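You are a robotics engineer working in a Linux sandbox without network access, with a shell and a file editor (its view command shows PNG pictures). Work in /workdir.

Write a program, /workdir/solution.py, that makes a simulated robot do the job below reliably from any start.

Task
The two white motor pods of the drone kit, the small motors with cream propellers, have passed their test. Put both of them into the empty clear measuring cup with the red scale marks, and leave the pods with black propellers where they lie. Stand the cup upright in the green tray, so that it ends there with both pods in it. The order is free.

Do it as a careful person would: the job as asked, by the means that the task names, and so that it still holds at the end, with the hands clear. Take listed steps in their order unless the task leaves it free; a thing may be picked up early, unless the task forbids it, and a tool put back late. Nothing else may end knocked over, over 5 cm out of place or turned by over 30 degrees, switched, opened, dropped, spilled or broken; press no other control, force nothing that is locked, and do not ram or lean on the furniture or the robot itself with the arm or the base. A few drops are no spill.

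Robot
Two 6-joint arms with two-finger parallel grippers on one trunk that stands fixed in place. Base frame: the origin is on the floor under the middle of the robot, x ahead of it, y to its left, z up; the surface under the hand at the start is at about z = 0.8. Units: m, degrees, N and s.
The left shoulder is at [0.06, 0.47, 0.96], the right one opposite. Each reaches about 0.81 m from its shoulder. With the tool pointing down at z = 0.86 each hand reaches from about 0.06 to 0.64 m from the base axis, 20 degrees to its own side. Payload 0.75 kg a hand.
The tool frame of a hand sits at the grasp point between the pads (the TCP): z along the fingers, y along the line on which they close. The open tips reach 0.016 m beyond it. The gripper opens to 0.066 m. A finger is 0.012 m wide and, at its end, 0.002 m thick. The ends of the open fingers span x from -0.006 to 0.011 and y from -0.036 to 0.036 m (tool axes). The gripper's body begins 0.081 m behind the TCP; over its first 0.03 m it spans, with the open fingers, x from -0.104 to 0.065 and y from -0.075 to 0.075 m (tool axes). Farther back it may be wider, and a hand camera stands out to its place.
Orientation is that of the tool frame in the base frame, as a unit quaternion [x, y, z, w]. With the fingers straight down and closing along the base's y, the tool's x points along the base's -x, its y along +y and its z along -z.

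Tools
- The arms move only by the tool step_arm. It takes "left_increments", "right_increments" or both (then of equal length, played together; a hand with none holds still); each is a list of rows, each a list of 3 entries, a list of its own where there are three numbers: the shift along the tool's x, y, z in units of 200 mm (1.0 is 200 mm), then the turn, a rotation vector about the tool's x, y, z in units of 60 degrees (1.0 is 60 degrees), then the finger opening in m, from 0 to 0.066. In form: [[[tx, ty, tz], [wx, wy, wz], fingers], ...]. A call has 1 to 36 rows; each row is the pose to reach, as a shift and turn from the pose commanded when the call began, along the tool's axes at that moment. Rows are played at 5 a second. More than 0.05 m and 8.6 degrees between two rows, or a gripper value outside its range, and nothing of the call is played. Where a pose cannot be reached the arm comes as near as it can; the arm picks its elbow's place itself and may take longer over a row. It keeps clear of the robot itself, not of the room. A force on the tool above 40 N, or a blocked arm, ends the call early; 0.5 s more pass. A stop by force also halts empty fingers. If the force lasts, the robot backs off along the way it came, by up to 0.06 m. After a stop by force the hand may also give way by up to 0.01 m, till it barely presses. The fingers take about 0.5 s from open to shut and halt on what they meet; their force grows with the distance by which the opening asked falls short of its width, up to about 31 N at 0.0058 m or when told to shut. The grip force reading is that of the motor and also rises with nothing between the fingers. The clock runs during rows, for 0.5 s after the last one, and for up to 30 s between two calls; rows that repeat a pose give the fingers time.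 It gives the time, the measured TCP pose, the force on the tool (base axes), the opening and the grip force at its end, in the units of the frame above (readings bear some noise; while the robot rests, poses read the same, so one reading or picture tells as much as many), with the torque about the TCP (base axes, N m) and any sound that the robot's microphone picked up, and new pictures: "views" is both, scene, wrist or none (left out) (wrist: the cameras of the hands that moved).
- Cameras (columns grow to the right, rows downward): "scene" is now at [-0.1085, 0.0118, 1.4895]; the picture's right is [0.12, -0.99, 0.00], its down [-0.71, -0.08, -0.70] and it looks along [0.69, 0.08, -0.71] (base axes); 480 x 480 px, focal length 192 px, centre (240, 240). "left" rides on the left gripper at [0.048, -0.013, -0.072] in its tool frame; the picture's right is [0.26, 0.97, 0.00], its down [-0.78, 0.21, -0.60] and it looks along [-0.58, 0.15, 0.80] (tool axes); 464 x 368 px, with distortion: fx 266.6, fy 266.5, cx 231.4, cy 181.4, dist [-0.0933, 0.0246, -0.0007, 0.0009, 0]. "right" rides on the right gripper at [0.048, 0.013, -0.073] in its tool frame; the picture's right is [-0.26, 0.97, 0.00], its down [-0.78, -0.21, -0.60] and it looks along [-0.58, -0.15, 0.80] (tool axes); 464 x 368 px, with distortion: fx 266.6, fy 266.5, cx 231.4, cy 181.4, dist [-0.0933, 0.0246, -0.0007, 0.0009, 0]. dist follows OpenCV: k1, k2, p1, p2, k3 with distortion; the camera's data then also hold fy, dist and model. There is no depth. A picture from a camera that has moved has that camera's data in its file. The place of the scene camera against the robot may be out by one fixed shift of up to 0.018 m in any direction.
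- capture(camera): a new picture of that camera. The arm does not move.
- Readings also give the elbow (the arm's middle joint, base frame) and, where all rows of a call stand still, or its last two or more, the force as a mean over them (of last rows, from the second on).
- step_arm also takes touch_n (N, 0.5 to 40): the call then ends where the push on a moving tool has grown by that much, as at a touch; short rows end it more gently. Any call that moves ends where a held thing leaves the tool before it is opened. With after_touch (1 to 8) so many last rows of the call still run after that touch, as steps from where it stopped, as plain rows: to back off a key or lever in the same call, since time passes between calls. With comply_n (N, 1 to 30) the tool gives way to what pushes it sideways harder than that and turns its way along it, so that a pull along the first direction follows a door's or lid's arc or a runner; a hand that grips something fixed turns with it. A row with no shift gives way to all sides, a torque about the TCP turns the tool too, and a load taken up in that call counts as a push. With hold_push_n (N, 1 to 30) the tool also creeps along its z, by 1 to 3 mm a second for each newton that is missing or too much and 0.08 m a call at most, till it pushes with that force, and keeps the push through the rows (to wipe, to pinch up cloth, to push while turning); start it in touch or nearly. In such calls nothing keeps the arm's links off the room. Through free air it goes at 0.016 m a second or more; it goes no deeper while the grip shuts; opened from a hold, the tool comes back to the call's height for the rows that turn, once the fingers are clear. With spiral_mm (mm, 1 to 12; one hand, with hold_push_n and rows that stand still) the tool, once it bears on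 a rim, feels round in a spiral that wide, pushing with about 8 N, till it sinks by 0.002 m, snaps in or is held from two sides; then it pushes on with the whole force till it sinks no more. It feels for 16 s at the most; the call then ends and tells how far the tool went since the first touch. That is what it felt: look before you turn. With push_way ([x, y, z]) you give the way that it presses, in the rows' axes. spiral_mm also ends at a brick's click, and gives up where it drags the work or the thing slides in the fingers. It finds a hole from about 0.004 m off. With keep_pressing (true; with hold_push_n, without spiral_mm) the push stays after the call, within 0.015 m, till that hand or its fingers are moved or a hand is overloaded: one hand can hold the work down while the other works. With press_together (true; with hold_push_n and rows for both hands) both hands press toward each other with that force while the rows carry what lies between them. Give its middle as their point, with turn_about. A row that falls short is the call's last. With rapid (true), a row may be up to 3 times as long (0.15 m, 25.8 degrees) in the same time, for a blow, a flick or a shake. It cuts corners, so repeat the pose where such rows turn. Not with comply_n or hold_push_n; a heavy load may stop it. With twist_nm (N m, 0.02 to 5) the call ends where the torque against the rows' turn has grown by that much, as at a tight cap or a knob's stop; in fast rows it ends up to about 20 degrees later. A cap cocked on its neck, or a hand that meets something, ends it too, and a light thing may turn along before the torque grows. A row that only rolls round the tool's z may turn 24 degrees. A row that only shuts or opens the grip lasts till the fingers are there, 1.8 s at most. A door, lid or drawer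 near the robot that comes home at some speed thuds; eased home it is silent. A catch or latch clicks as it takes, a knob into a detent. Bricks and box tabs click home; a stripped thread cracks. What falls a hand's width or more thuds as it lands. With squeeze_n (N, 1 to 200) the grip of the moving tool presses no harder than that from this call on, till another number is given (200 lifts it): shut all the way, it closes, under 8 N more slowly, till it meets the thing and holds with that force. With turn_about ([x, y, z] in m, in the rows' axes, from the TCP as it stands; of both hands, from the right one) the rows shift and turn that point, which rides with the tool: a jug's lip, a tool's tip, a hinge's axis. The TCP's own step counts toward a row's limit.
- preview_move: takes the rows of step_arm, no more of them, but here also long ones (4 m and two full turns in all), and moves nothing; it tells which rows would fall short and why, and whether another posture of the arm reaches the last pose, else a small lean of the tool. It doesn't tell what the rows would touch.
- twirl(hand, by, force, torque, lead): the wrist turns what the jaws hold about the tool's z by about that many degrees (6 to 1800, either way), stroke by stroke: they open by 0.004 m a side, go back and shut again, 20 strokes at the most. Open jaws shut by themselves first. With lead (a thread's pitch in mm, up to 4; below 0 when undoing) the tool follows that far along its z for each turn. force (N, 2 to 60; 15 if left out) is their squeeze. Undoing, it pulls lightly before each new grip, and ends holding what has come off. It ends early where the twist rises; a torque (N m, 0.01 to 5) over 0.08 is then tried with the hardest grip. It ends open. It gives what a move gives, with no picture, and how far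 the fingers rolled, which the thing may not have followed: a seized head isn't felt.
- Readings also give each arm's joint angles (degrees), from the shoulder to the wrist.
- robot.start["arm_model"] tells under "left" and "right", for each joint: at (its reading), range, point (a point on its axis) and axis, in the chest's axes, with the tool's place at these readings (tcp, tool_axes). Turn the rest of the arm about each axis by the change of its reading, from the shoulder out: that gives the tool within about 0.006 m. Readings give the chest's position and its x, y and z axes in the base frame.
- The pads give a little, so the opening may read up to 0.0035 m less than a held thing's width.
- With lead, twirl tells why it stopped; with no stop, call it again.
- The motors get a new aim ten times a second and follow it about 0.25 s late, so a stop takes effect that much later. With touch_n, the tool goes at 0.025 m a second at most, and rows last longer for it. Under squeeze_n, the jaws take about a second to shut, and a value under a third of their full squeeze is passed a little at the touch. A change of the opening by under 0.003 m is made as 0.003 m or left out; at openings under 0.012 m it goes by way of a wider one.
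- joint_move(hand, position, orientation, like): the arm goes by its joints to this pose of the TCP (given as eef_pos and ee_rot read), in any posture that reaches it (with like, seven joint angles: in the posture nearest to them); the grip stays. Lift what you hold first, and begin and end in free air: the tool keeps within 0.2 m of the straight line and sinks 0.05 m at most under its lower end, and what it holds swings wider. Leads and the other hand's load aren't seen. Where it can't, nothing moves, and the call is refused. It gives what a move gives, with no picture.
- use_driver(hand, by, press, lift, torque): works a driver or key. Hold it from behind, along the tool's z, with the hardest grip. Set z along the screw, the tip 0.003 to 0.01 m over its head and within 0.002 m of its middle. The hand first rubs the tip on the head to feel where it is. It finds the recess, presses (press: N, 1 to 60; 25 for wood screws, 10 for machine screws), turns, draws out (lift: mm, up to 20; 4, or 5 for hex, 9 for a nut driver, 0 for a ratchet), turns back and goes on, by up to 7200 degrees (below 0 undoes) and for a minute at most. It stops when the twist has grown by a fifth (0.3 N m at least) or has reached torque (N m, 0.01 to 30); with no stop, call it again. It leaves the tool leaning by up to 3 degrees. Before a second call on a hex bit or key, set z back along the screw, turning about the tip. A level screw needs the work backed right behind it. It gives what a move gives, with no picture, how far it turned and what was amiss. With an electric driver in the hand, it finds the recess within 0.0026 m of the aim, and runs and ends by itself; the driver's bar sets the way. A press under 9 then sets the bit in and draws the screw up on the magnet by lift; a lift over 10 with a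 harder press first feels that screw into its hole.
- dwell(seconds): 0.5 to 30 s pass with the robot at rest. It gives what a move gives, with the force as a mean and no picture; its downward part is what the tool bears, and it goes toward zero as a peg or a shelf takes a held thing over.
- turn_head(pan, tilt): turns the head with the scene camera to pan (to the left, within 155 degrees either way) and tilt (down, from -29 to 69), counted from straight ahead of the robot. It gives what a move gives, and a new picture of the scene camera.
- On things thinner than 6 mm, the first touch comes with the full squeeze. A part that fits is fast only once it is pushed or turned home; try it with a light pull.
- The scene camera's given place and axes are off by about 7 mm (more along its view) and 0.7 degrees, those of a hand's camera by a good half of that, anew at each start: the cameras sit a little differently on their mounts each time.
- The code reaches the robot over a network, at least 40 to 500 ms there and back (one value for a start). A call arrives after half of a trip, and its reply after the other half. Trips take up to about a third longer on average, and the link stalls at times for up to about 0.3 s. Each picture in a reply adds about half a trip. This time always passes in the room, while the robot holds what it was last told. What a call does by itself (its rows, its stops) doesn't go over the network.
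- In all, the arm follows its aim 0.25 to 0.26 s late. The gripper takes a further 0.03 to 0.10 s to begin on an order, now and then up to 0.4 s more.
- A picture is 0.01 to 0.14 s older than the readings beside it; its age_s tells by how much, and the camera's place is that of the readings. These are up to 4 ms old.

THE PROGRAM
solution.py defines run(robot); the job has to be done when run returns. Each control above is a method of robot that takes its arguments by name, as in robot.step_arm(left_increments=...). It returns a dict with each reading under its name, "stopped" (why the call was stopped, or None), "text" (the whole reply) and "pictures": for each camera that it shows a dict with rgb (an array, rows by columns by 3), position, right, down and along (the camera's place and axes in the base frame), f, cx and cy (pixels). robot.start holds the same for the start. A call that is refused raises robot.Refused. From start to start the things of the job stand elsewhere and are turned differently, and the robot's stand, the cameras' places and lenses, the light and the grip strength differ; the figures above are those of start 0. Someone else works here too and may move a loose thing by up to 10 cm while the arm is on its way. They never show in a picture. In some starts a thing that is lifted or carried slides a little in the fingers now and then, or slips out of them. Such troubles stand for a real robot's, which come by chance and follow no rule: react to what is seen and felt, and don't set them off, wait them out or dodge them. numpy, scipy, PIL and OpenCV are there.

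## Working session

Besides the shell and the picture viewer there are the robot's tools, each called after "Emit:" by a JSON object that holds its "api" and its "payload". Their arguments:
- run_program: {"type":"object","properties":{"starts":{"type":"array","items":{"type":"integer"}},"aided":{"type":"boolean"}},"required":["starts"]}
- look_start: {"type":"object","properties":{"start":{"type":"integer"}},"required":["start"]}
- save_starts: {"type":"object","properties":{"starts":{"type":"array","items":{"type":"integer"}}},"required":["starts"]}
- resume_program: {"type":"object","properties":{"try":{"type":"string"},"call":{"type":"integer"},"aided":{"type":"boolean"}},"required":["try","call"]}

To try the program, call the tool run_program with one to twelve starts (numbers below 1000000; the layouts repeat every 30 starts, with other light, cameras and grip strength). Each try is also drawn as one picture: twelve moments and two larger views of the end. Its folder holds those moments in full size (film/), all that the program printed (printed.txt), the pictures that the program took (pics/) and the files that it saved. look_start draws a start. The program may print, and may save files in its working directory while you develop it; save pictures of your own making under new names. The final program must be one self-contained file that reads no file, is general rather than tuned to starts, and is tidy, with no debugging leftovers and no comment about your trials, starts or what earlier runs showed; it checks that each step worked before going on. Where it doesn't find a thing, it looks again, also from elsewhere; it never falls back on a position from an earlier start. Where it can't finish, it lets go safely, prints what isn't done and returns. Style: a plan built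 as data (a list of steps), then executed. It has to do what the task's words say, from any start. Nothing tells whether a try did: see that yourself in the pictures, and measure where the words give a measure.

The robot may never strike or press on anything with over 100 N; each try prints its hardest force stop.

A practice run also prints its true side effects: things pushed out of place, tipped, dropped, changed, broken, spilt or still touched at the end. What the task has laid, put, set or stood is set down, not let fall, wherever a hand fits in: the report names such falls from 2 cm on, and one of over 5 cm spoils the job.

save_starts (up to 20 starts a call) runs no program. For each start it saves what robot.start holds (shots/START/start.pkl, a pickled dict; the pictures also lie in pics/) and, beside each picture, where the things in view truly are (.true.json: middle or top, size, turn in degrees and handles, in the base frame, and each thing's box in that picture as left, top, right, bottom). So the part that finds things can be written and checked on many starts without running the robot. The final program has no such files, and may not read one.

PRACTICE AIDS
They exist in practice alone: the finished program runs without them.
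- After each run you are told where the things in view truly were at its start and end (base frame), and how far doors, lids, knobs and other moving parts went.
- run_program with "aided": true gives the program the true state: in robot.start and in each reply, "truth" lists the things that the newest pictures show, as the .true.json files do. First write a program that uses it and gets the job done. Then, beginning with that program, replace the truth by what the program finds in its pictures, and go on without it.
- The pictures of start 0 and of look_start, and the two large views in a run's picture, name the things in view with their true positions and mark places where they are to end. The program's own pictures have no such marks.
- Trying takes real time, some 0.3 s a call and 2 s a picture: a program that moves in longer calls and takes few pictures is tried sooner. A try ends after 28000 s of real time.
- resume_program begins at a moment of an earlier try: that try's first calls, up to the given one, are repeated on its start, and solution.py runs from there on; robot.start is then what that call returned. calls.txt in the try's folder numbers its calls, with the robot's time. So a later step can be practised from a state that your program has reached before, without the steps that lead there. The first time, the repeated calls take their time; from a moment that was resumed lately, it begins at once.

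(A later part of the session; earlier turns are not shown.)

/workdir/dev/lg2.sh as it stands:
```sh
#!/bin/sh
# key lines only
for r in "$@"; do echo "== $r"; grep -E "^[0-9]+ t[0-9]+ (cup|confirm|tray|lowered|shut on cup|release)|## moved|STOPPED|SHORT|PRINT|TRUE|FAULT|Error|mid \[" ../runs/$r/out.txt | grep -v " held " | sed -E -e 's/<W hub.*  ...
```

View /tmp/a.png

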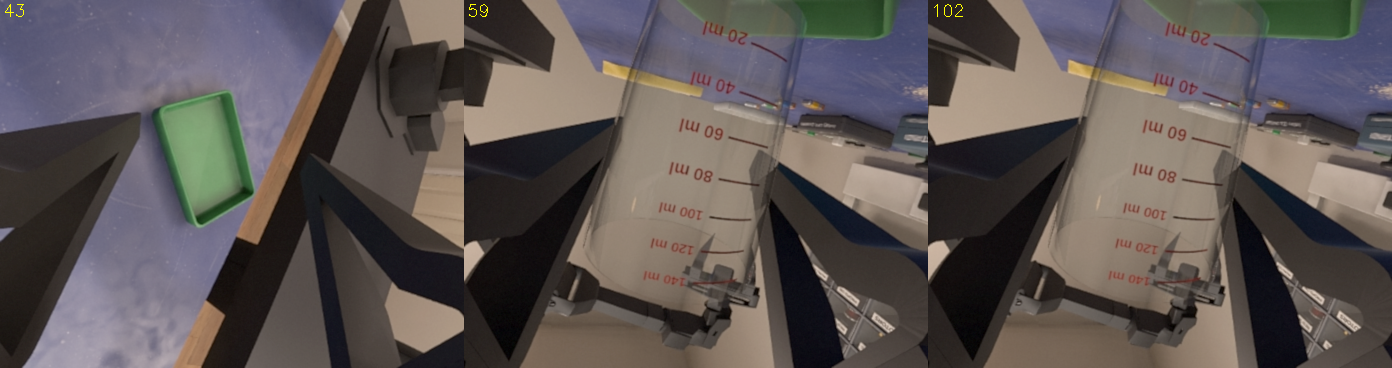

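Emit:
{"api": "run_program", "payload": {"starts": [309,310,311,314,315,316,317], "aided": true}}

```text
start 309: the program ran to its end; ended at 537 s after 210 calls; force stops 0; side effects: none; picture: runs/048_start309/film.png
truly, at the start (base frame, m): white clockwise motor pod middle [0.654, 0.169, 0.82], turned 2.0 degrees; measuring cup middle [0.395, 0.281, 0.84], turned -121.0 degrees; white clockwise motor pod middle [0.578, 0.102, 0.816], turned -63.0 degrees; green pass tray top [0.347, -0.142, 0.803], turned 100.0 degrees; pass tray middle [0.347, -0.142, 0.811], turned 100.0 degrees; arm card middle [0.497, 0.234, 0.804], turned 177.0 degrees; micro plug middle [0.478, 0.106, 0.802], turned -93.0 degrees; arm card middle [0.532, -0.024, 0.801], turned -88.0 degrees; zip bag middle [0.508, 0.118, 0.803], its own corners [[0.462, 0.15, 0.804], [0.458, 0.092, 0.805], [0.552, 0.086, 0.802], [0.556, 0.144, 0.805]], 100% lying open; charging lead middle [0.507, 0.12, 0.801]; guide cover middle [0.56, 0.241, 0.803], turned to -0.0 degrees (shut 0.0, open 178.0); build guide middle [0.56, 0.241, 0.802], turned -86.0 degrees; hub power key middle [0.523, 0.423, 0.806], slid to -0.0 (shut 0.0, open 0.002); parts list middle [0.565, 0.239, 0.8], its own corners [[0.487, 0.288, 0.8], [0.494, 0.18, 0.8], [0.644, 0.191, 0.8], [0.636, 0.298, 0.8]], 100% lying open; arm card middle [0.591, 0.231, 0.806], turned 180.0 degrees; arm card middle [0.597, 0.242, 0.804], turned -180.0 degrees
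truly, at the end (base frame, m): white clockwise motor pod middle [0.343, -0.141, 0.876], turned 163.0 degrees; measuring cup middle [0.347, -0.142, 0.844], turned -120.0 degrees; white clockwise motor pod middle [0.353, -0.145, 0.864], turned -113.0 degrees; green pass tray top [0.347, -0.142, 0.803], turned 100.0 degrees; charger start key middle [0.603, -0.436, 0.833], slid to -0.0 (shut 0.0, open 0.002); charger mode slider middle [0.602, -0.366, 0.838], slid to 0.0 (shut 0.0, open 0.032); guide cover middle [0.56, 0.241, 0.803], turned to -0.0 degrees (shut 0.0, open 178.0); arm card middle [0.591, 0.231, 0.806], turned 180.0 degrees; arm card middle [0.497, 0.234, 0.804], turned 177.0 degrees; cell charger middle [0.64, -0.4, 0.817], turned -90.0 degrees; flight cell middle [0.518, -0.458, 0.804], turned 19.0 degrees; flight cell middle [0.51, -0.402, 0.804], turned 6.0 degrees; mixing pot middle [0.7, 0.3, 0.82], turned -90.0 degrees; flight hub middle [0.55, 0.45, 0.809], turned -90.0 degrees; flight cell middle [0.51, -0.514, 0.804], turned 32.0 degrees; zip bag middle [0.508, 0.118, 0.803], its own corners [[0.462, 0.15, 0.804], [0.458, 0.092, 0.805], [0.552, 0.086, 0.804], [0.555, 0.144, 0.805]], 100% lying open
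truly, parts that move: guide cover turns from 0 (shut) to 178 (open) degrees: -0 at the start, -0 to -0 on the way, -0 at the end; hub power key slides from 0 (shut) to 2 (open) mm: -0 at the start, -0 to -0 on the way, -0 at the end; throttle dial turns from 0 (shut) to 120 (open) degrees: 0 at the start, 0 to 0 on the way, 0 at the end; bottom third parts cabinet drawer slides from 0 (shut) to 125 (open) mm: 0 at the start, 0 to 0 on the way, 0 at the end; bench scale tare button slides from 0 (shut) to 2 (open) mm: -0 at the start, -0 to -0 on the way, -0 at the end; bottom right parts cabinet drawer slides from 0 (shut) to 125 (open) mm: 0 at the start, 0 to 0 on the way, 0 at the end; propeller turns from 0 (shut) to 360 (open) degrees: 1.3 at the start, -0.8 to 1.3 on the way, 0 at the end; charger mode slider slides from 0 (shut) to 32 (open) mm: 0 at the start, 0 to 0 on the way, 0 at the end
Both white pods are in the cup, and the cup stands in the tray.

start 310: the program ran to its end; ended at 421 s after 169 calls; force stops 0; side effects: none; picture: runs/048_start310/film.png
truly, at the start (base frame, m): measuring cup middle [0.414, 0.01, 0.84], turned -49.0 degrees; white clockwise motor pod middle [0.578, 0.002, 0.816], turned -63.0 degrees; green pass tray top [0.267, -0.1, 0.803], turned 13.0 degrees; pass tray middle [0.267, -0.1, 0.811], turned 13.0 degrees; torn arm card middle [0.515, 0.628, 0.801], turned -96.0 degrees; arm card middle [0.532, -0.124, 0.801], turned -88.0 degrees; reject tray middle [0.64, 0.8, 0.811], turned -90.0 degrees; zip bag middle [0.508, 0.018, 0.803], its own corners [[0.462, 0.05, 0.804], [0.458, -0.008, 0.805], [0.552, -0.014, 0.802], [0.556, 0.044, 0.805]], 100% lying open
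truly, at the end (base frame, m): white clockwise motor pod middle [0.262, -0.101, 0.875], turned 177.0 degrees; measuring cup middle [0.266, -0.103, 0.844], turned -50.0 degrees; white clockwise motor pod middle [0.273, -0.104, 0.864], turned -99.0 degrees; green pass tray top [0.267, -0.1, 0.803], turned 13.0 degrees; flight hub middle [0.55, 0.35, 0.809], turned -90.0 degrees; guide cover middle [0.56, 0.141, 0.803], turned to -0.0 degrees (shut 0.0, open 178.0); arm card middle [0.497, 0.134, 0.804], turned 177.0 degrees; arm card middle [0.591, 0.131, 0.806], turned 180.0 degrees; mixing pot middle [0.7, 0.2, 0.82], turned -90.0 degrees; flight cell middle [0.518, -0.446, 0.804], turned -7.0 degrees; flight cell middle [0.51, -0.502, 0.804], turned 6.0 degrees; throttle dial middle [0.6, -0.32, 0.852], turned to 0.0 degrees (shut 0.0, open 120.0); track tester middle [0.77, 0.32, 0.827], turned -90.0 degrees; charger start key middle [0.603, -0.536, 0.833], slid to -0.0 (shut 0.0, open 0.002); flight cell middle [0.518, -0.558, 0.804], turned 19.0 degrees; bench remote middle [0.679, 0.51, 0.814], turned -90.0 degrees
truly, parts that move: charger mode slider slides from 0 (shut) to 32 (open) mm: 0 at the start, 0 to 0 on the way, 0 at the end; throttle dial turns from 0 (shut) to 120 (open) degrees: 0 at the start, 0 to 0 on the way, 0 at the end; thrust stand switch turns from 0 (shut) to 24 (open) degrees: 0 at the start, 0 to 0 on the way, 0 at the end; guide cover turns from 0 (shut) to 178 (open) degrees: -0 at the start, -0 to -0 on the way, -0 at the end; propeller turns from 0 (shut) to 360 (open) degrees: 1.3 at the start, 0 to 14.5 on the way, -0 at the end; hub power key slides from 0 (shut) to 2 (open) mm: -0 at the start, -0 to -0 on the way, -0 at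 the end; propeller turns from 0 (shut) to 360 (open) degrees: 0 at the start, 0 to 0 on the way, 0 at the end; propeller turns from 0 (shut) to 360 (open) degrees: 1.3 at the start, 1.3 to 1.3 on the way, 1.3 at the end
Both white pods are in the cup, and the cup stands in the tray.

start 311: the program ran to its end; ended at 480 s after 202 calls; force stops 5, the hardest at 40 N; side effects: none; picture: runs/048_start311/film.png
truly, at the start (base frame, m): white clockwise motor pod middle [0.654, 0.069, 0.82], turned 2.0 degrees; measuring cup middle [0.227, 0.045, 0.84], turned 178.0 degrees; white clockwise motor pod middle [0.578, 0.002, 0.816], turned -63.0 degrees; green pass tray top [0.388, -0.19, 0.803], turned -97.0 degrees; pass tray middle [0.388, -0.19, 0.811], turned -97.0 degrees; arm card middle [0.497, 0.134, 0.804], turned 177.0 degrees; micro plug middle [0.478, 0.006, 0.802], turned -93.0 degrees; zip bag middle [0.508, 0.018, 0.803], its own corners [[0.462, 0.05, 0.804], [0.458, -0.008, 0.805], [0.552, -0.014, 0.802], [0.556, 0.044, 0.805]], 100% lying open; charging lead middle [0.507, 0.02, 0.801]; arm card middle [0.532, -0.124, 0.801], turned -88.0 degrees; USB plug middle [0.518, 0.024, 0.803], turned -124.0 degrees; guide cover middle [0.56, 0.141, 0.803], turned to -0.0 degrees (shut 0.0, open 178.0); build guide middle [0.56, 0.141, 0.802], turned -86.0 degrees; parts list middle [0.565, 0.139, 0.8], its own corners [[0.487, 0.188, 0.8], [0.494, 0.08, 0.8], [0.644, 0.091, 0.8], [0.636, 0.198, 0.8]], 100% lying open; hub power key middle [0.523, 0.323, 0.806], slid to -0.0 (shut 0.0, open 0.002); arm card middle [0.591, 0.131, 0.806], turned 180.0 degrees
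truly, at the end (base frame, m): white clockwise motor pod middle [0.388, -0.189, 0.875], turned -135.0 degrees; measuring cup middle [0.388, -0.19, 0.844], turned -179.0 degrees; white clockwise motor pod middle [0.38, -0.188, 0.865], turned -110.0 degrees; green pass tray top [0.388, -0.19, 0.803], turned -97.0 degrees; flight hub middle [0.55, 0.35, 0.809], turned -90.0 degrees; charger mode slider middle [0.602, -0.466, 0.838], slid to 0.0 (shut 0.0, open 0.032); throttle dial middle [0.6, -0.32, 0.852], turned to 0.0 degrees (shut 0.0, open 120.0); flight cell middle [0.518, -0.446, 0.804], turned -7.0 degrees; flight cell middle [0.51, -0.502, 0.804], turned 6.0 degrees; guide cover middle [0.56, 0.141, 0.803], turned to -0.0 degrees (shut 0.0, open 178.0); charger start key middle [0.603, -0.536, 0.833], slid to -0.0 (shut 0.0, open 0.002); arm card middle [0.597, 0.142, 0.804], turned -180.0 degrees; mixing pot middle [0.7, 0.2, 0.82], turned -90.0 degrees; arm card middle [0.591, 0.131, 0.806], turned 180.0 degrees; arm card middle [0.497, 0.134, 0.804], turned 177.0 degrees; flight cell middle [0.518, -0.558, 0.804], turned 19.0 degrees
truly, parts that move: guide cover turns from 0 (shut) to 178 (open) degrees: -0 at the start, -0 to -0 on the way, -0 at the end; hub power key slides from 0 (shut) to 2 (open) mm: -0 at the start, -0 to -0 on the way, -0 at the end; charger mode slider slides from 0 (shut) to 32 (open) mm: 0 at the start, 0 to 0 on the way, 0 at the end; throttle dial turns from 0 (shut) to 120 (open) degrees: 0 at the start, 0 to 0 on the way, 0 at the end; thrust stand switch turns from 0 (shut) to 24 (open) degrees: 0 at the start, 0 to 0 on the way, 0 at the end; propeller turns from 0 (shut) to 360 (open) degrees: 0 at the start, 0 to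 43.7 on the way, 0.1 at the end; propeller turns from 0 (shut) to 360 (open) degrees: 0 at the start, 0 to 0 on the way, 0 at the end; propeller turns from 0 (shut) to 360 (open) degrees: 1.3 at the start, 1.3 to 1.3 on the way, 1.3 at the end
Trying to find the cup and see what is in it: the cup has been moved.
Trying to put it into the cup: the pod has slid in the fingers.
Both white pods are in the cup, and the cup stands in the tray.

start 314: the program ran to its end; ended at 545 s after 215 calls; force stops 2, the hardest at 40 N; side effects: none; picture: runs/048_start314/film.png
truly, at the start (base frame, m): white clockwise motor pod middle [0.704, 0.169, 0.82], turned 2.0 degrees; measuring cup middle [0.443, 0.131, 0.84], turned -124.0 degrees; white clockwise motor pod middle [0.628, 0.102, 0.816], turned -63.0 degrees; green pass tray top [0.306, 0.015, 0.803], turned -145.0 degrees; pass tray middle [0.306, 0.015, 0.811], turned -145.0 degrees; arm card middle [0.547, 0.234, 0.804], turned 177.0 degrees; arm card middle [0.582, -0.024, 0.801], turned -88.0 degrees; zip bag middle [0.558, 0.118, 0.803], its own corners [[0.512, 0.15, 0.804], [0.508, 0.092, 0.805], [0.602, 0.086, 0.802], [0.606, 0.144, 0.805]], 100% lying open; charging lead middle [0.557, 0.12, 0.801]; USB plug middle [0.568, 0.124, 0.803], turned -124.0 degrees; guide cover middle [0.61, 0.241, 0.803], turned to -0.0 degrees (shut 0.0, open 178.0); build guide middle [0.61, 0.241, 0.802], turned -86.0 degrees; hub power key middle [0.573, 0.423, 0.806], slid to -0.0 (shut 0.0, open 0.002); arm card middle [0.641, 0.231, 0.806], turned 180.0 degrees; black anticlockwise motor pod middle [0.639, 0.166, 0.821], turned 87.0 degrees; arm card middle [0.647, 0.242, 0.804], turned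 -180.0 degrees
truly, at the end (base frame, m): white clockwise motor pod middle [0.316, 0.015, 0.873], turned 174.0 degrees; measuring cup middle [0.314, 0.013, 0.844], turned -124.0 degrees; white clockwise motor pod middle [0.309, 0.017, 0.865], turned -123.0 degrees; green pass tray top [0.306, 0.015, 0.803], turned -145.0 degrees; arm card middle [0.547, 0.234, 0.804], turned 177.0 degrees; guide cover middle [0.61, 0.241, 0.803], turned to -0.0 degrees (shut 0.0, open 178.0); build guide middle [0.61, 0.241, 0.802], turned -86.0 degrees; arm card middle [0.641, 0.231, 0.806], turned 180.0 degrees; arm card middle [0.647, 0.242, 0.804], turned -180.0 degrees; charger start key middle [0.653, -0.436, 0.833], slid to -0.0 (shut 0.0, open 0.002); charger mode slider middle [0.652, -0.366, 0.838], slid to 0.0 (shut 0.0, open 0.032); black anticlockwise motor pod middle [0.639, 0.166, 0.821], turned 87.0 degrees; flight cell middle [0.568, -0.458, 0.804], turned 19.0 degrees; flight cell middle [0.56, -0.402, 0.804], turned 6.0 degrees; flight cell middle [0.56, -0.514, 0.804], turned 32.0 degrees; zip bag middle [0.558, 0.118, 0.803], its own corners [[0.512, 0.15, 0.804], [0.508, 0.092, 0.805], [0.602, 0.086, 0.804], [0.606, 0.144, 0.805]], 100% lying open
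truly, parts that move: guide cover turns from 0 (shut) to 178 (open) degrees: -0 at the start, -0 to -0 on the way, -0 at the end; hub power key slides from 0 (shut) to 2 (open) mm: -0 at the start, -0 to -0 on the way, -0 at the end; charger mode slider slides from 0 (shut) to 32 (open) mm: 0 at the start, 0 to 0 on the way, 0 at the end; throttle dial turns from 0 (shut) to 120 (open) degrees: 0 at the start, 0 to 0 on the way, 0 at the end; propeller turns from 0 (shut) to 360 (open) degrees: 1.3 at the start, 1.3 to 1.3 on the way, 1.3 at the end; propeller turns from 0 (shut) to 360 (open) degrees: 0 at the start, 0 to 0 on the way, 0 at the end; propeller turns from 0 (shut) to 360 (open) degrees: 1.3 at the start, 0 to 19.5 on the way, 19.5 at the end; charger start key slides from 0 (shut) to 2 (open) mm: -0 at the start, -0 to -0 on the way, -0 at the end
Trying to find the cup and see what is in it: the cup has been moved.
Both white pods are in the cup, and the cup stands in the tray.

start 315: the program ran to its end; ended at 574 s after 212 calls; force stops 0; side effects: none; picture: runs/048_start315/film.png
truly, at the start (base frame, m): measuring cup middle [0.397, -0.015, 0.84], turned -100.0 degrees; white clockwise motor pod middle [0.578, 0.052, 0.816], turned -63.0 degrees; green pass tray top [0.356, -0.193, 0.803], turned -28.0 degrees; torn arm card middle [0.516, 0.678, 0.801], turned -96.0 degrees; pass tray middle [0.356, -0.193, 0.811], turned -28.0 degrees; remote throttle middle [0.642, 0.602, 0.836], slid to 0.0 (shut 0.0, open 0.036); arm card middle [0.532, -0.075, 0.801], turned -88.0 degrees; throttle dial middle [0.6, -0.27, 0.852], turned to 0.0 degrees (shut 0.0, open 120.0); remote power key middle [0.643, 0.548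, 0.831], slid to -0.0 (shut 0.0, open 0.002); reject tray middle [0.64, 0.85, 0.811], turned -90.0 degrees; bench remote middle [0.679, 0.56, 0.814], turned -90.0 degrees; flight cell middle [0.518, -0.396, 0.804], turned -7.0 degrees; thrust stand middle [0.63, -0.23, 0.846], turned -90.0 degrees; zip bag middle [0.508, 0.068, 0.803], its own corners [[0.462, 0.1, 0.804], [0.458, 0.042, 0.805], [0.552, 0.036, 0.802], [0.556, 0.094, 0.805]], 100% lying open; flight hub middle [0.55, 0.4, 0.809], turned -90.0 degrees
truly, at the end (base frame, m): white clockwise motor pod middle [0.355, -0.198, 0.874], turned -152.0 degrees; measuring cup middle [0.355, -0.196, 0.844], turned -100.0 degrees; white clockwise motor pod middle [0.346, -0.193, 0.866], turned -119.0 degrees; green pass tray top [0.356, -0.193, 0.803], turned -28.0 degrees; flight hub middle [0.55, 0.4, 0.809], turned -90.0 degrees; guide cover middle [0.56, 0.19, 0.803], turned to -0.0 degrees (shut 0.0, open 178.0); arm card middle [0.597, 0.192, 0.804], turned -180.0 degrees; arm card middle [0.591, 0.181, 0.806], turned 180.0 degrees; arm card middle [0.497, 0.184, 0.804], turned 177.0 degrees; mixing pot middle [0.7, 0.25, 0.82], turned -90.0 degrees; track tester middle [0.77, 0.37, 0.827], turned -90.0 degrees; charging lead middle [0.507, 0.07, 0.802]; zip bag middle [0.508, 0.068, 0.803], its own corners [[0.462, 0.1, 0.804], [0.458, 0.042, 0.805], [0.552, 0.036, 0.804], [0.556, 0.094, 0.806]], 100% lying open; flight cell middle [0.51, -0.452, 0.804], turned 6.0 degrees; charger mode slider middle [0.602, -0.416, 0.838], slid to 0.0 (shut 0.0, open 0.032); flight cell middle [0.518, -0.396, 0.804], turned -7.0 degrees
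truly, parts that move: remote throttle slides from 0 (shut) to 36 (open) mm: 0 at the start, 0 to 0 on the way, 0 at the end; throttle dial turns from 0 (shut) to 120 (open) degrees: 0 at the start, 0 to 0 on the way, 0 at the end; remote power key slides from 0 (shut) to 2 (open) mm: -0 at the start, -0 to -0 on the way, -0 at the end; charger mode slider slides from 0 (shut) to 32 (open) mm: 0 at the start, 0 to 0 on the way, 0 at the end; test key slides from 0 (shut) to 2 (open) mm: -0 at the start, -0 to -0 on the way, -0 at the end; guide cover turns from 0 (shut) to 178 (open) degrees: -0 at the start, -0 to -0 on the way, -0 at the end; propeller turns from 0 (shut) to 360 (open) degrees: 1.3 at the start, 1.3 to 1.3 on the way, 1.3 at the end; propeller turns from 0 (shut) to 360 (open) degrees: 0 at the start, 0 to 0.1 on the way, 0.1 at the end
Trying to put it into the cup: the cup may have been moved.
Both white pods are in the cup, and the cup stands in the tray.

start 316: the program ran to its end; ended at 423 s after 163 calls; force stops 0; side effects: none; picture: runs/048_start316/film.png
truly, at the start (base frame, m): white clockwise motor pod middle [0.704, 0.119, 0.82], turned 2.0 degrees; measuring cup middle [0.307, -0.01, 0.84], turned 87.0 degrees; white clockwise motor pod middle [0.628, 0.052, 0.816], turned -63.0 degrees; green pass tray top [0.463, -0.077, 0.803], turned -174.0 degrees; arm card middle [0.547, 0.184, 0.804], turned 177.0 degrees; pass tray middle [0.463, -0.077, 0.811], turned -174.0 degrees; zip bag middle [0.558, 0.068, 0.803], its own corners [[0.512, 0.1, 0.804], [0.508, 0.042, 0.805], [0.602, 0.036, 0.802], [0.606, 0.094, 0.805]], 100% lying open; charging lead middle [0.557, 0.07, 0.801]; USB plug middle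 [0.568, 0.074, 0.803], turned -124.0 degrees; guide cover middle [0.61, 0.191, 0.803], turned to -0.0 degrees (shut 0.0, open 178.0); build guide middle [0.61, 0.191, 0.802], turned -86.0 degrees; black anticlockwise motor pod middle [0.639, 0.116, 0.821], turned 87.0 degrees; propeller middle [0.636, 0.073, 0.821], turned to 0.0 degrees (shut 0.0, open 360.0); arm card middle [0.641, 0.181, 0.806], turned 180.0 degrees; hub power key middle [0.573, 0.373, 0.806], slid to -0.0 (shut 0.0, open 0.002); arm card middle [0.647, 0.192, 0.804], turned -180.0 degrees
truly, at the end (base frame, m): white clockwise motor pod middle [0.458, -0.074, 0.874], turned -134.0 degrees; measuring cup middle [0.457, -0.073, 0.844], turned 86.0 degrees; white clockwise motor pod middle [0.451, -0.071, 0.865], turned -96.0 degrees; green pass tray top [0.463, -0.077, 0.803], turned -174.0 degrees; arm card middle [0.547, 0.184, 0.804], turned 177.0 degrees; guide cover middle [0.61, 0.191, 0.803], turned to -0.0 degrees (shut 0.0, open 178.0); flight hub middle [0.6, 0.4, 0.809], turned -90.0 degrees; arm card middle [0.641, 0.181, 0.806], turned 180.0 degrees; mixing pot middle [0.75, 0.25, 0.82], turned -90.0 degrees; flight cell middle [0.56, -0.452, 0.804], turned 6.0 degrees; flight cell middle [0.568, -0.396, 0.804], turned -7.0 degrees; zip bag middle [0.558, 0.068, 0.803], its own corners [[0.512, 0.1, 0.804], [0.508, 0.042, 0.805], [0.602, 0.036, 0.804], [0.606, 0.094, 0.805]], 100% lying open; charger mode slider middle [0.652, -0.416, 0.838], slid to 0.0 (shut 0.0, open 0.032); flight cell middle [0.568, -0.508, 0.804], turned 19.0 degrees; charger start key middle [0.653, -0.486, 0.833], slid to -0.0 (shut 0.0, open 0.002); flight cell middle [0.56, -0.564, 0.804], turned 32.0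 degrees
truly, parts that move: guide cover turns from 0 (shut) to 178 (open) degrees: -0 at the start, -0 to -0 on the way, -0 at the end; propeller turns from 0 (shut) to 360 (open) degrees: 0 at the start, 0 to 17.4 on the way, 0.4 at the end; hub power key slides from 0 (shut) to 2 (open) mm: -0 at the start, -0 to -0 on the way, -0 at the end; charger mode slider slides from 0 (shut) to 32 (open) mm: 0 at the start, 0 to 0 on the way, 0 at the end; throttle dial turns from 0 (shut) to 120 (open) degrees: 0 at the start, 0 to 0 on the way, 0 at the end; propeller turns from 0 (shut) to 360 (open) degrees: 1.3 at the start, 1.3 to 1.3 on the way, 1.3 at the end; propeller turns from 0 (shut) to 360 (open) degrees: 0 at the start, 0 to 0 on the way, 0 at the end; thrust stand switch turns from 0 (shut) to 24 (open) degrees: 0 at the start, 0 to 0 on the way, 0 at the end
Both white pods are in the cup, and the cup stands in the tray.

start 317: the program ran to its end; ended at 510 s after 196 calls; force stops 0; side effects: none; picture: runs/048_start317/film.png
truly, at the start (base frame, m): white clockwise motor pod middle [0.654, 0.119, 0.82], turned 2.0 degrees; measuring cup middle [0.306, 0.142, 0.84], turned 126.0 degrees; white clockwise motor pod middle [0.578, 0.052, 0.816], turned -63.0 degrees; green pass tray top [0.334, -0.035, 0.803], turned -124.0 degrees; pass tray middle [0.334, -0.035, 0.811], turned -124.0 degrees; zip bag middle [0.508, 0.068, 0.803], its own corners [[0.462, 0.1, 0.804], [0.458, 0.042, 0.805], [0.552, 0.036, 0.802], [0.556, 0.094, 0.805]], 100% lying open; charging lead middle [0.507, 0.07, 0.801]; arm card middle [0.532, -0.075, 0.801], turned -88.0 degrees; propeller middle [0.586, 0.073, 0.821], turned to 0.0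 degrees (shut 0.0, open 360.0); arm card middle [0.497, 0.184, 0.804], turned 177.0 degrees; drone canopy middle [0.618, 0.011, 0.809], turned -90.0 degrees; black anticlockwise motor pod middle [0.589, 0.116, 0.821], turned 87.0 degrees; propeller middle [0.601, 0.134, 0.806], turned to 1.3 degrees (shut 0.0, open 360.0); guide cover middle [0.56, 0.19, 0.803], turned to -0.0 degrees (shut 0.0, open 178.0); build guide middle [0.56, 0.19, 0.802], turned -86.0 degrees; throttle dial middle [0.6, -0.27, 0.852], turned to 0.0 degrees (shut 0.0, open 120.0)
truly, at the end (base frame, m): white clockwise motor pod middle [0.325, -0.027, 0.877], turned 148.0 degrees; measuring cup middle [0.332, -0.029, 0.844], turned 128.0 degrees; white clockwise motor pod middle [0.337, -0.031, 0.865], turned -115.0 degrees; green pass tray top [0.334, -0.035, 0.803], turned -124.0 degrees; charger mode slider middle [0.602, -0.416, 0.838], slid to 0.0 (shut 0.0, open 0.032); flight hub middle [0.55, 0.4, 0.809], turned -90.0 degrees; guide cover middle [0.56, 0.19, 0.803], turned to -0.0 degrees (shut 0.0, open 178.0); charger start key middle [0.603, -0.486, 0.833], slid to -0.0 (shut 0.0, open 0.002); arm card middle [0.591, 0.181, 0.806], turned 180.0 degrees; arm card middle [0.497, 0.184, 0.804], turned 177.0 degrees; mixing pot middle [0.7, 0.25, 0.82], turned -90.0 degrees; flight cell middle [0.518, -0.396, 0.804], turned -7.0 degrees; flight cell middle [0.51, -0.452, 0.804], turned 6.0 degrees; cell charger middle [0.64, -0.45, 0.817], turned -90.0 degrees; throttle dial middle [0.6, -0.27, 0.852], turned to 0.0 degrees (shut 0.0, open 120.0); flight cell middle [0.518, -0.508, 0.804], turned 19.0 degrees
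truly, parts that move: propeller turns from 0 (shut) to 360 (open) degrees: 0 at the start, 0 to 0 on the way, 0 at the end; propeller turns from 0 (shut) to 360 (open) degrees: 1.3 at the start, 1.3 to 1.3 on the way, 1.3 at the end; guide cover turns from 0 (shut) to 178 (open) degrees: -0 at the start, -0 to -0 on the way, -0 at the end; throttle dial turns from 0 (shut) to 120 (open) degrees: 0 at the start, 0 to 0 on the way, 0 at the end; thrust stand switch turns from 0 (shut) to 24 (open) degrees: 0 at the start, 0 to 0 on the way, 0 at the end; bottom third parts cabinet drawer slides from 0 (shut) to 125 (open) mm: 0 at the start, 0 to 0 on the way, 0 at the end; bottom second parts cabinet drawer slides from 0 (shut) to 125 (open) mm: 0 at the start, 0 to 0 on the way, 0 at the end; hub power key slides from 0 (shut) to 2 (open) mm: -0 at the start, -0 to -0 on the way, -0 at the end
Both white pods are in the cup, and the cup stands in the tray.
```

```bash
cd /workdir/dev; grep -B1 STOPPED ../runs/048_start311/out.txt | sed 's/stopped in row/row/; s/(left hand): the force on the tool passed its limit//' | cut -c1-160; ./lg2.sh 048_start315 048_start311 048_start314 | sed -E 's/MV[0-9]+ \[[^]]*\] [0-9]+\| ?//g'
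```

```text
163 t395 STEP bring that one over the cup
STOPPED 164 row 4  at 40 N (the readings 0.0027 [ 40.  54.   0.  31. -23.  62.  52.]
STOPPED 165 row 3  at 40 N (the readings 0.0027 [ 41.  52.   0.  32. -22.  61.  54.]
STOPPED 166 row 4  at 40 N (the readings 0.0027 [ 42.  49.   0.  34. -20.  59.  58.]
STOPPED 167 row 4  at 40 N (the readings 0.0027 [ 43.  47.   0.  36. -17.  56.  62.]
STOPPED 168 row 3  at 40 N (the readings 0.0027 [ 43.  45.   0.  37. -16.  55.  64.]
== 048_start315
32 cup [ 0.381 -0.024 0.8 ] 0.733 l 0.634|39 tray [ 0.338 -0.203 0.8 ] 150 0.81|44 cf 0.994 2|49 cf 0.737 1|52 shut on cup 0.052 26.1| T 1 []| 56 tray below 0.814| 58 lowered -9.151e-05 sunk 0|73 cup [ 0.336 -0.206 0.803 ] 0.579 l 0.568|80 tray [ 0.338 -0.203 0.8 ] 150 0.792| T 0 []|134 cf 0.831 2|138 cf 0.850 1|143 cf 0.619 1|!! put it into the cup: the cup may have been moved.|147 cf 0.859 2|151 cf 0.831 1|155 cf 0.627 1|156 release pod 0.00 [-7 2 67.]| T 1 [[-6, 2, 67]]|172 cup [ 0.335 -0.206 0.803 ] 0.446 l 0.490|172 cup by pods [ 0.335 -0.206 0.803 ] 0.446 | pod 0.68 [-9 3 65.]| pod 0.68 [-8 3 65.]| T 0 [[-9, 3, 63]]| T 0 [[-9, 3, 63]]|186 cf 0.762 2|189 cf 0.978 1|194 cf 0.935 1|195 release pod 0.00 [ 3 -1 79.]| T 0 [[-1, -2, 79], [-9, 3, 63]]|210 cup [ 0.334 -0.206 0.803 ] 0.396 l 0.262|210 cup by pods [ 0.334 -0.206 0.803 ] 0.399 | pod 0.49 [-8 3 64.]| pod 0.48 [ 4 -2 71.]| pod 0.49 [-7 3 65.]| pod 0.48 [ 5 -1 71.]| T 0 [[0, -2, 70], [-9, 3, 62]]|PRINT Both white pods are in the cup, and the cup stands in the tray.|
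== 048_start311
 33 cup [ 0.249 -0.041 0.8 ] 0.467 l 0.676|!! find the cup and see what is in it: the cup has been moved.|43 cup [ 0.248 -0.041 0.8 ] 0.717 l 0.679|52 tray [ 0.386 -0.195 0.8 ] 84 0.847|54 cf 0.953 2|58 cf 0.903 1|61 shut on cup 0.053 22.9| T 0 []| 65 tray below 0.871| 67 lowered 0.001 sunk 0|83 cup [ 0.385 -0.195 0.803 ] 0.454 l 0.406|92 tray [ 0.386 -0.195 0.8 ] 84 0.839| T 0 []|119 cf 0.692 2|123 cf 0.872 1|128 cf 0.824 1|!! put it into the cup: the pod has slid in the fingers.|130 cf 0.892 1|135 cf 0.817 1|137 release pod 0.00 [-7 1 67.]| T 0 [[-5, 1, 67]]|153 cup [ 0.385 -0.195 0.803 ] 0.365 l 0.332|153 cup by pods [ 0.385 -0.195 0.803 ] 0.363 | pod 0.53 [-8 3 63.]| pod 0.53 [-8 3 63.]| T 0 [[-8, 3, 61]]| T 0 [[-8, 3, 61]]|STOP164|STOP165|STOP166|STOP167|STOP168|170 cf 0.775 2|175 cf 0.982 1|181 cf 0.906 1|183 release pod 0.00 [ 2 -2 77.]| T 0 [[0, -1, 77], [-8, 2, 61]]|199 cup [ 0.385 -0.194 0.803 ] 0.333 l 0.319|199 cup by pods [ 0.385 -0.194 0.803 ] 0.334 | pod 0.46 [-8 3 63.]| pod 0.46 [ 3 1 72.]| pod 0.46 [-8 2 63.]| pod 0.46 [ 3 1 72.]| T 0 [[0, 1, 71], [-8, 2, 61]]|PRINT Both white pods are in the cup, and the cup stands in the tray.|
== 048_start314
 32 cup [0.422 0.180 0.8 ] 0.717 l 0.690|!! find the cup and see what is in it: the cup has been moved.|43 cup [0.422 0.180 0.8 ] 0.712 l 0.676|50 tray [0.325 0.025 0.8 ] 36 0.823|55 cf 0.868 2|58 cf 0.719 1|61 shut on cup 0.052 22| T 0 []| 65 tray below 0.949| 67 lowered 0.000 sunk 0|80 cup [0.327 0.026 0.803 ] 0.574 l 0.579|87 tray [0.325 0.025 0.8 ] 36 0.826| T 0 []|STOP140|STOP141|144 cf 0.711 2|149 cf 0.847 1|154 cf 0.750 1|156 release pod 0.00 [-6 2 68.]| T 0 [[-5, 0, 67]]| 170 cup [0.332 0.024 0.803 ] 0.565 l 0.512| pod 0.49 [-4 4 62.]| T 0 [[-4, 4, 61]]|177 tray [0.325 0.026 0.8 ] 36 0.795|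 T 0 [[-4, 4, 61]]|188 cf 0.920 2|192 cf 0.982 1|197 cf 0.879 1|198 release pod 0.00 [ 2 -0 75.]| T 0 [[-1, 0, 74], [-4, 4, 61]]|212 cup [0.333 0.024 0.803 ] 0.525 l 0.421| pod 0.46 [ 5 -1 70.]| pod 0.32 [-5 3 62.]| T 0 [[2, 2, 69], [-5, 4, 61]]|PRINT Both white pods are in the cup, and the cup stands in the tray.|
```

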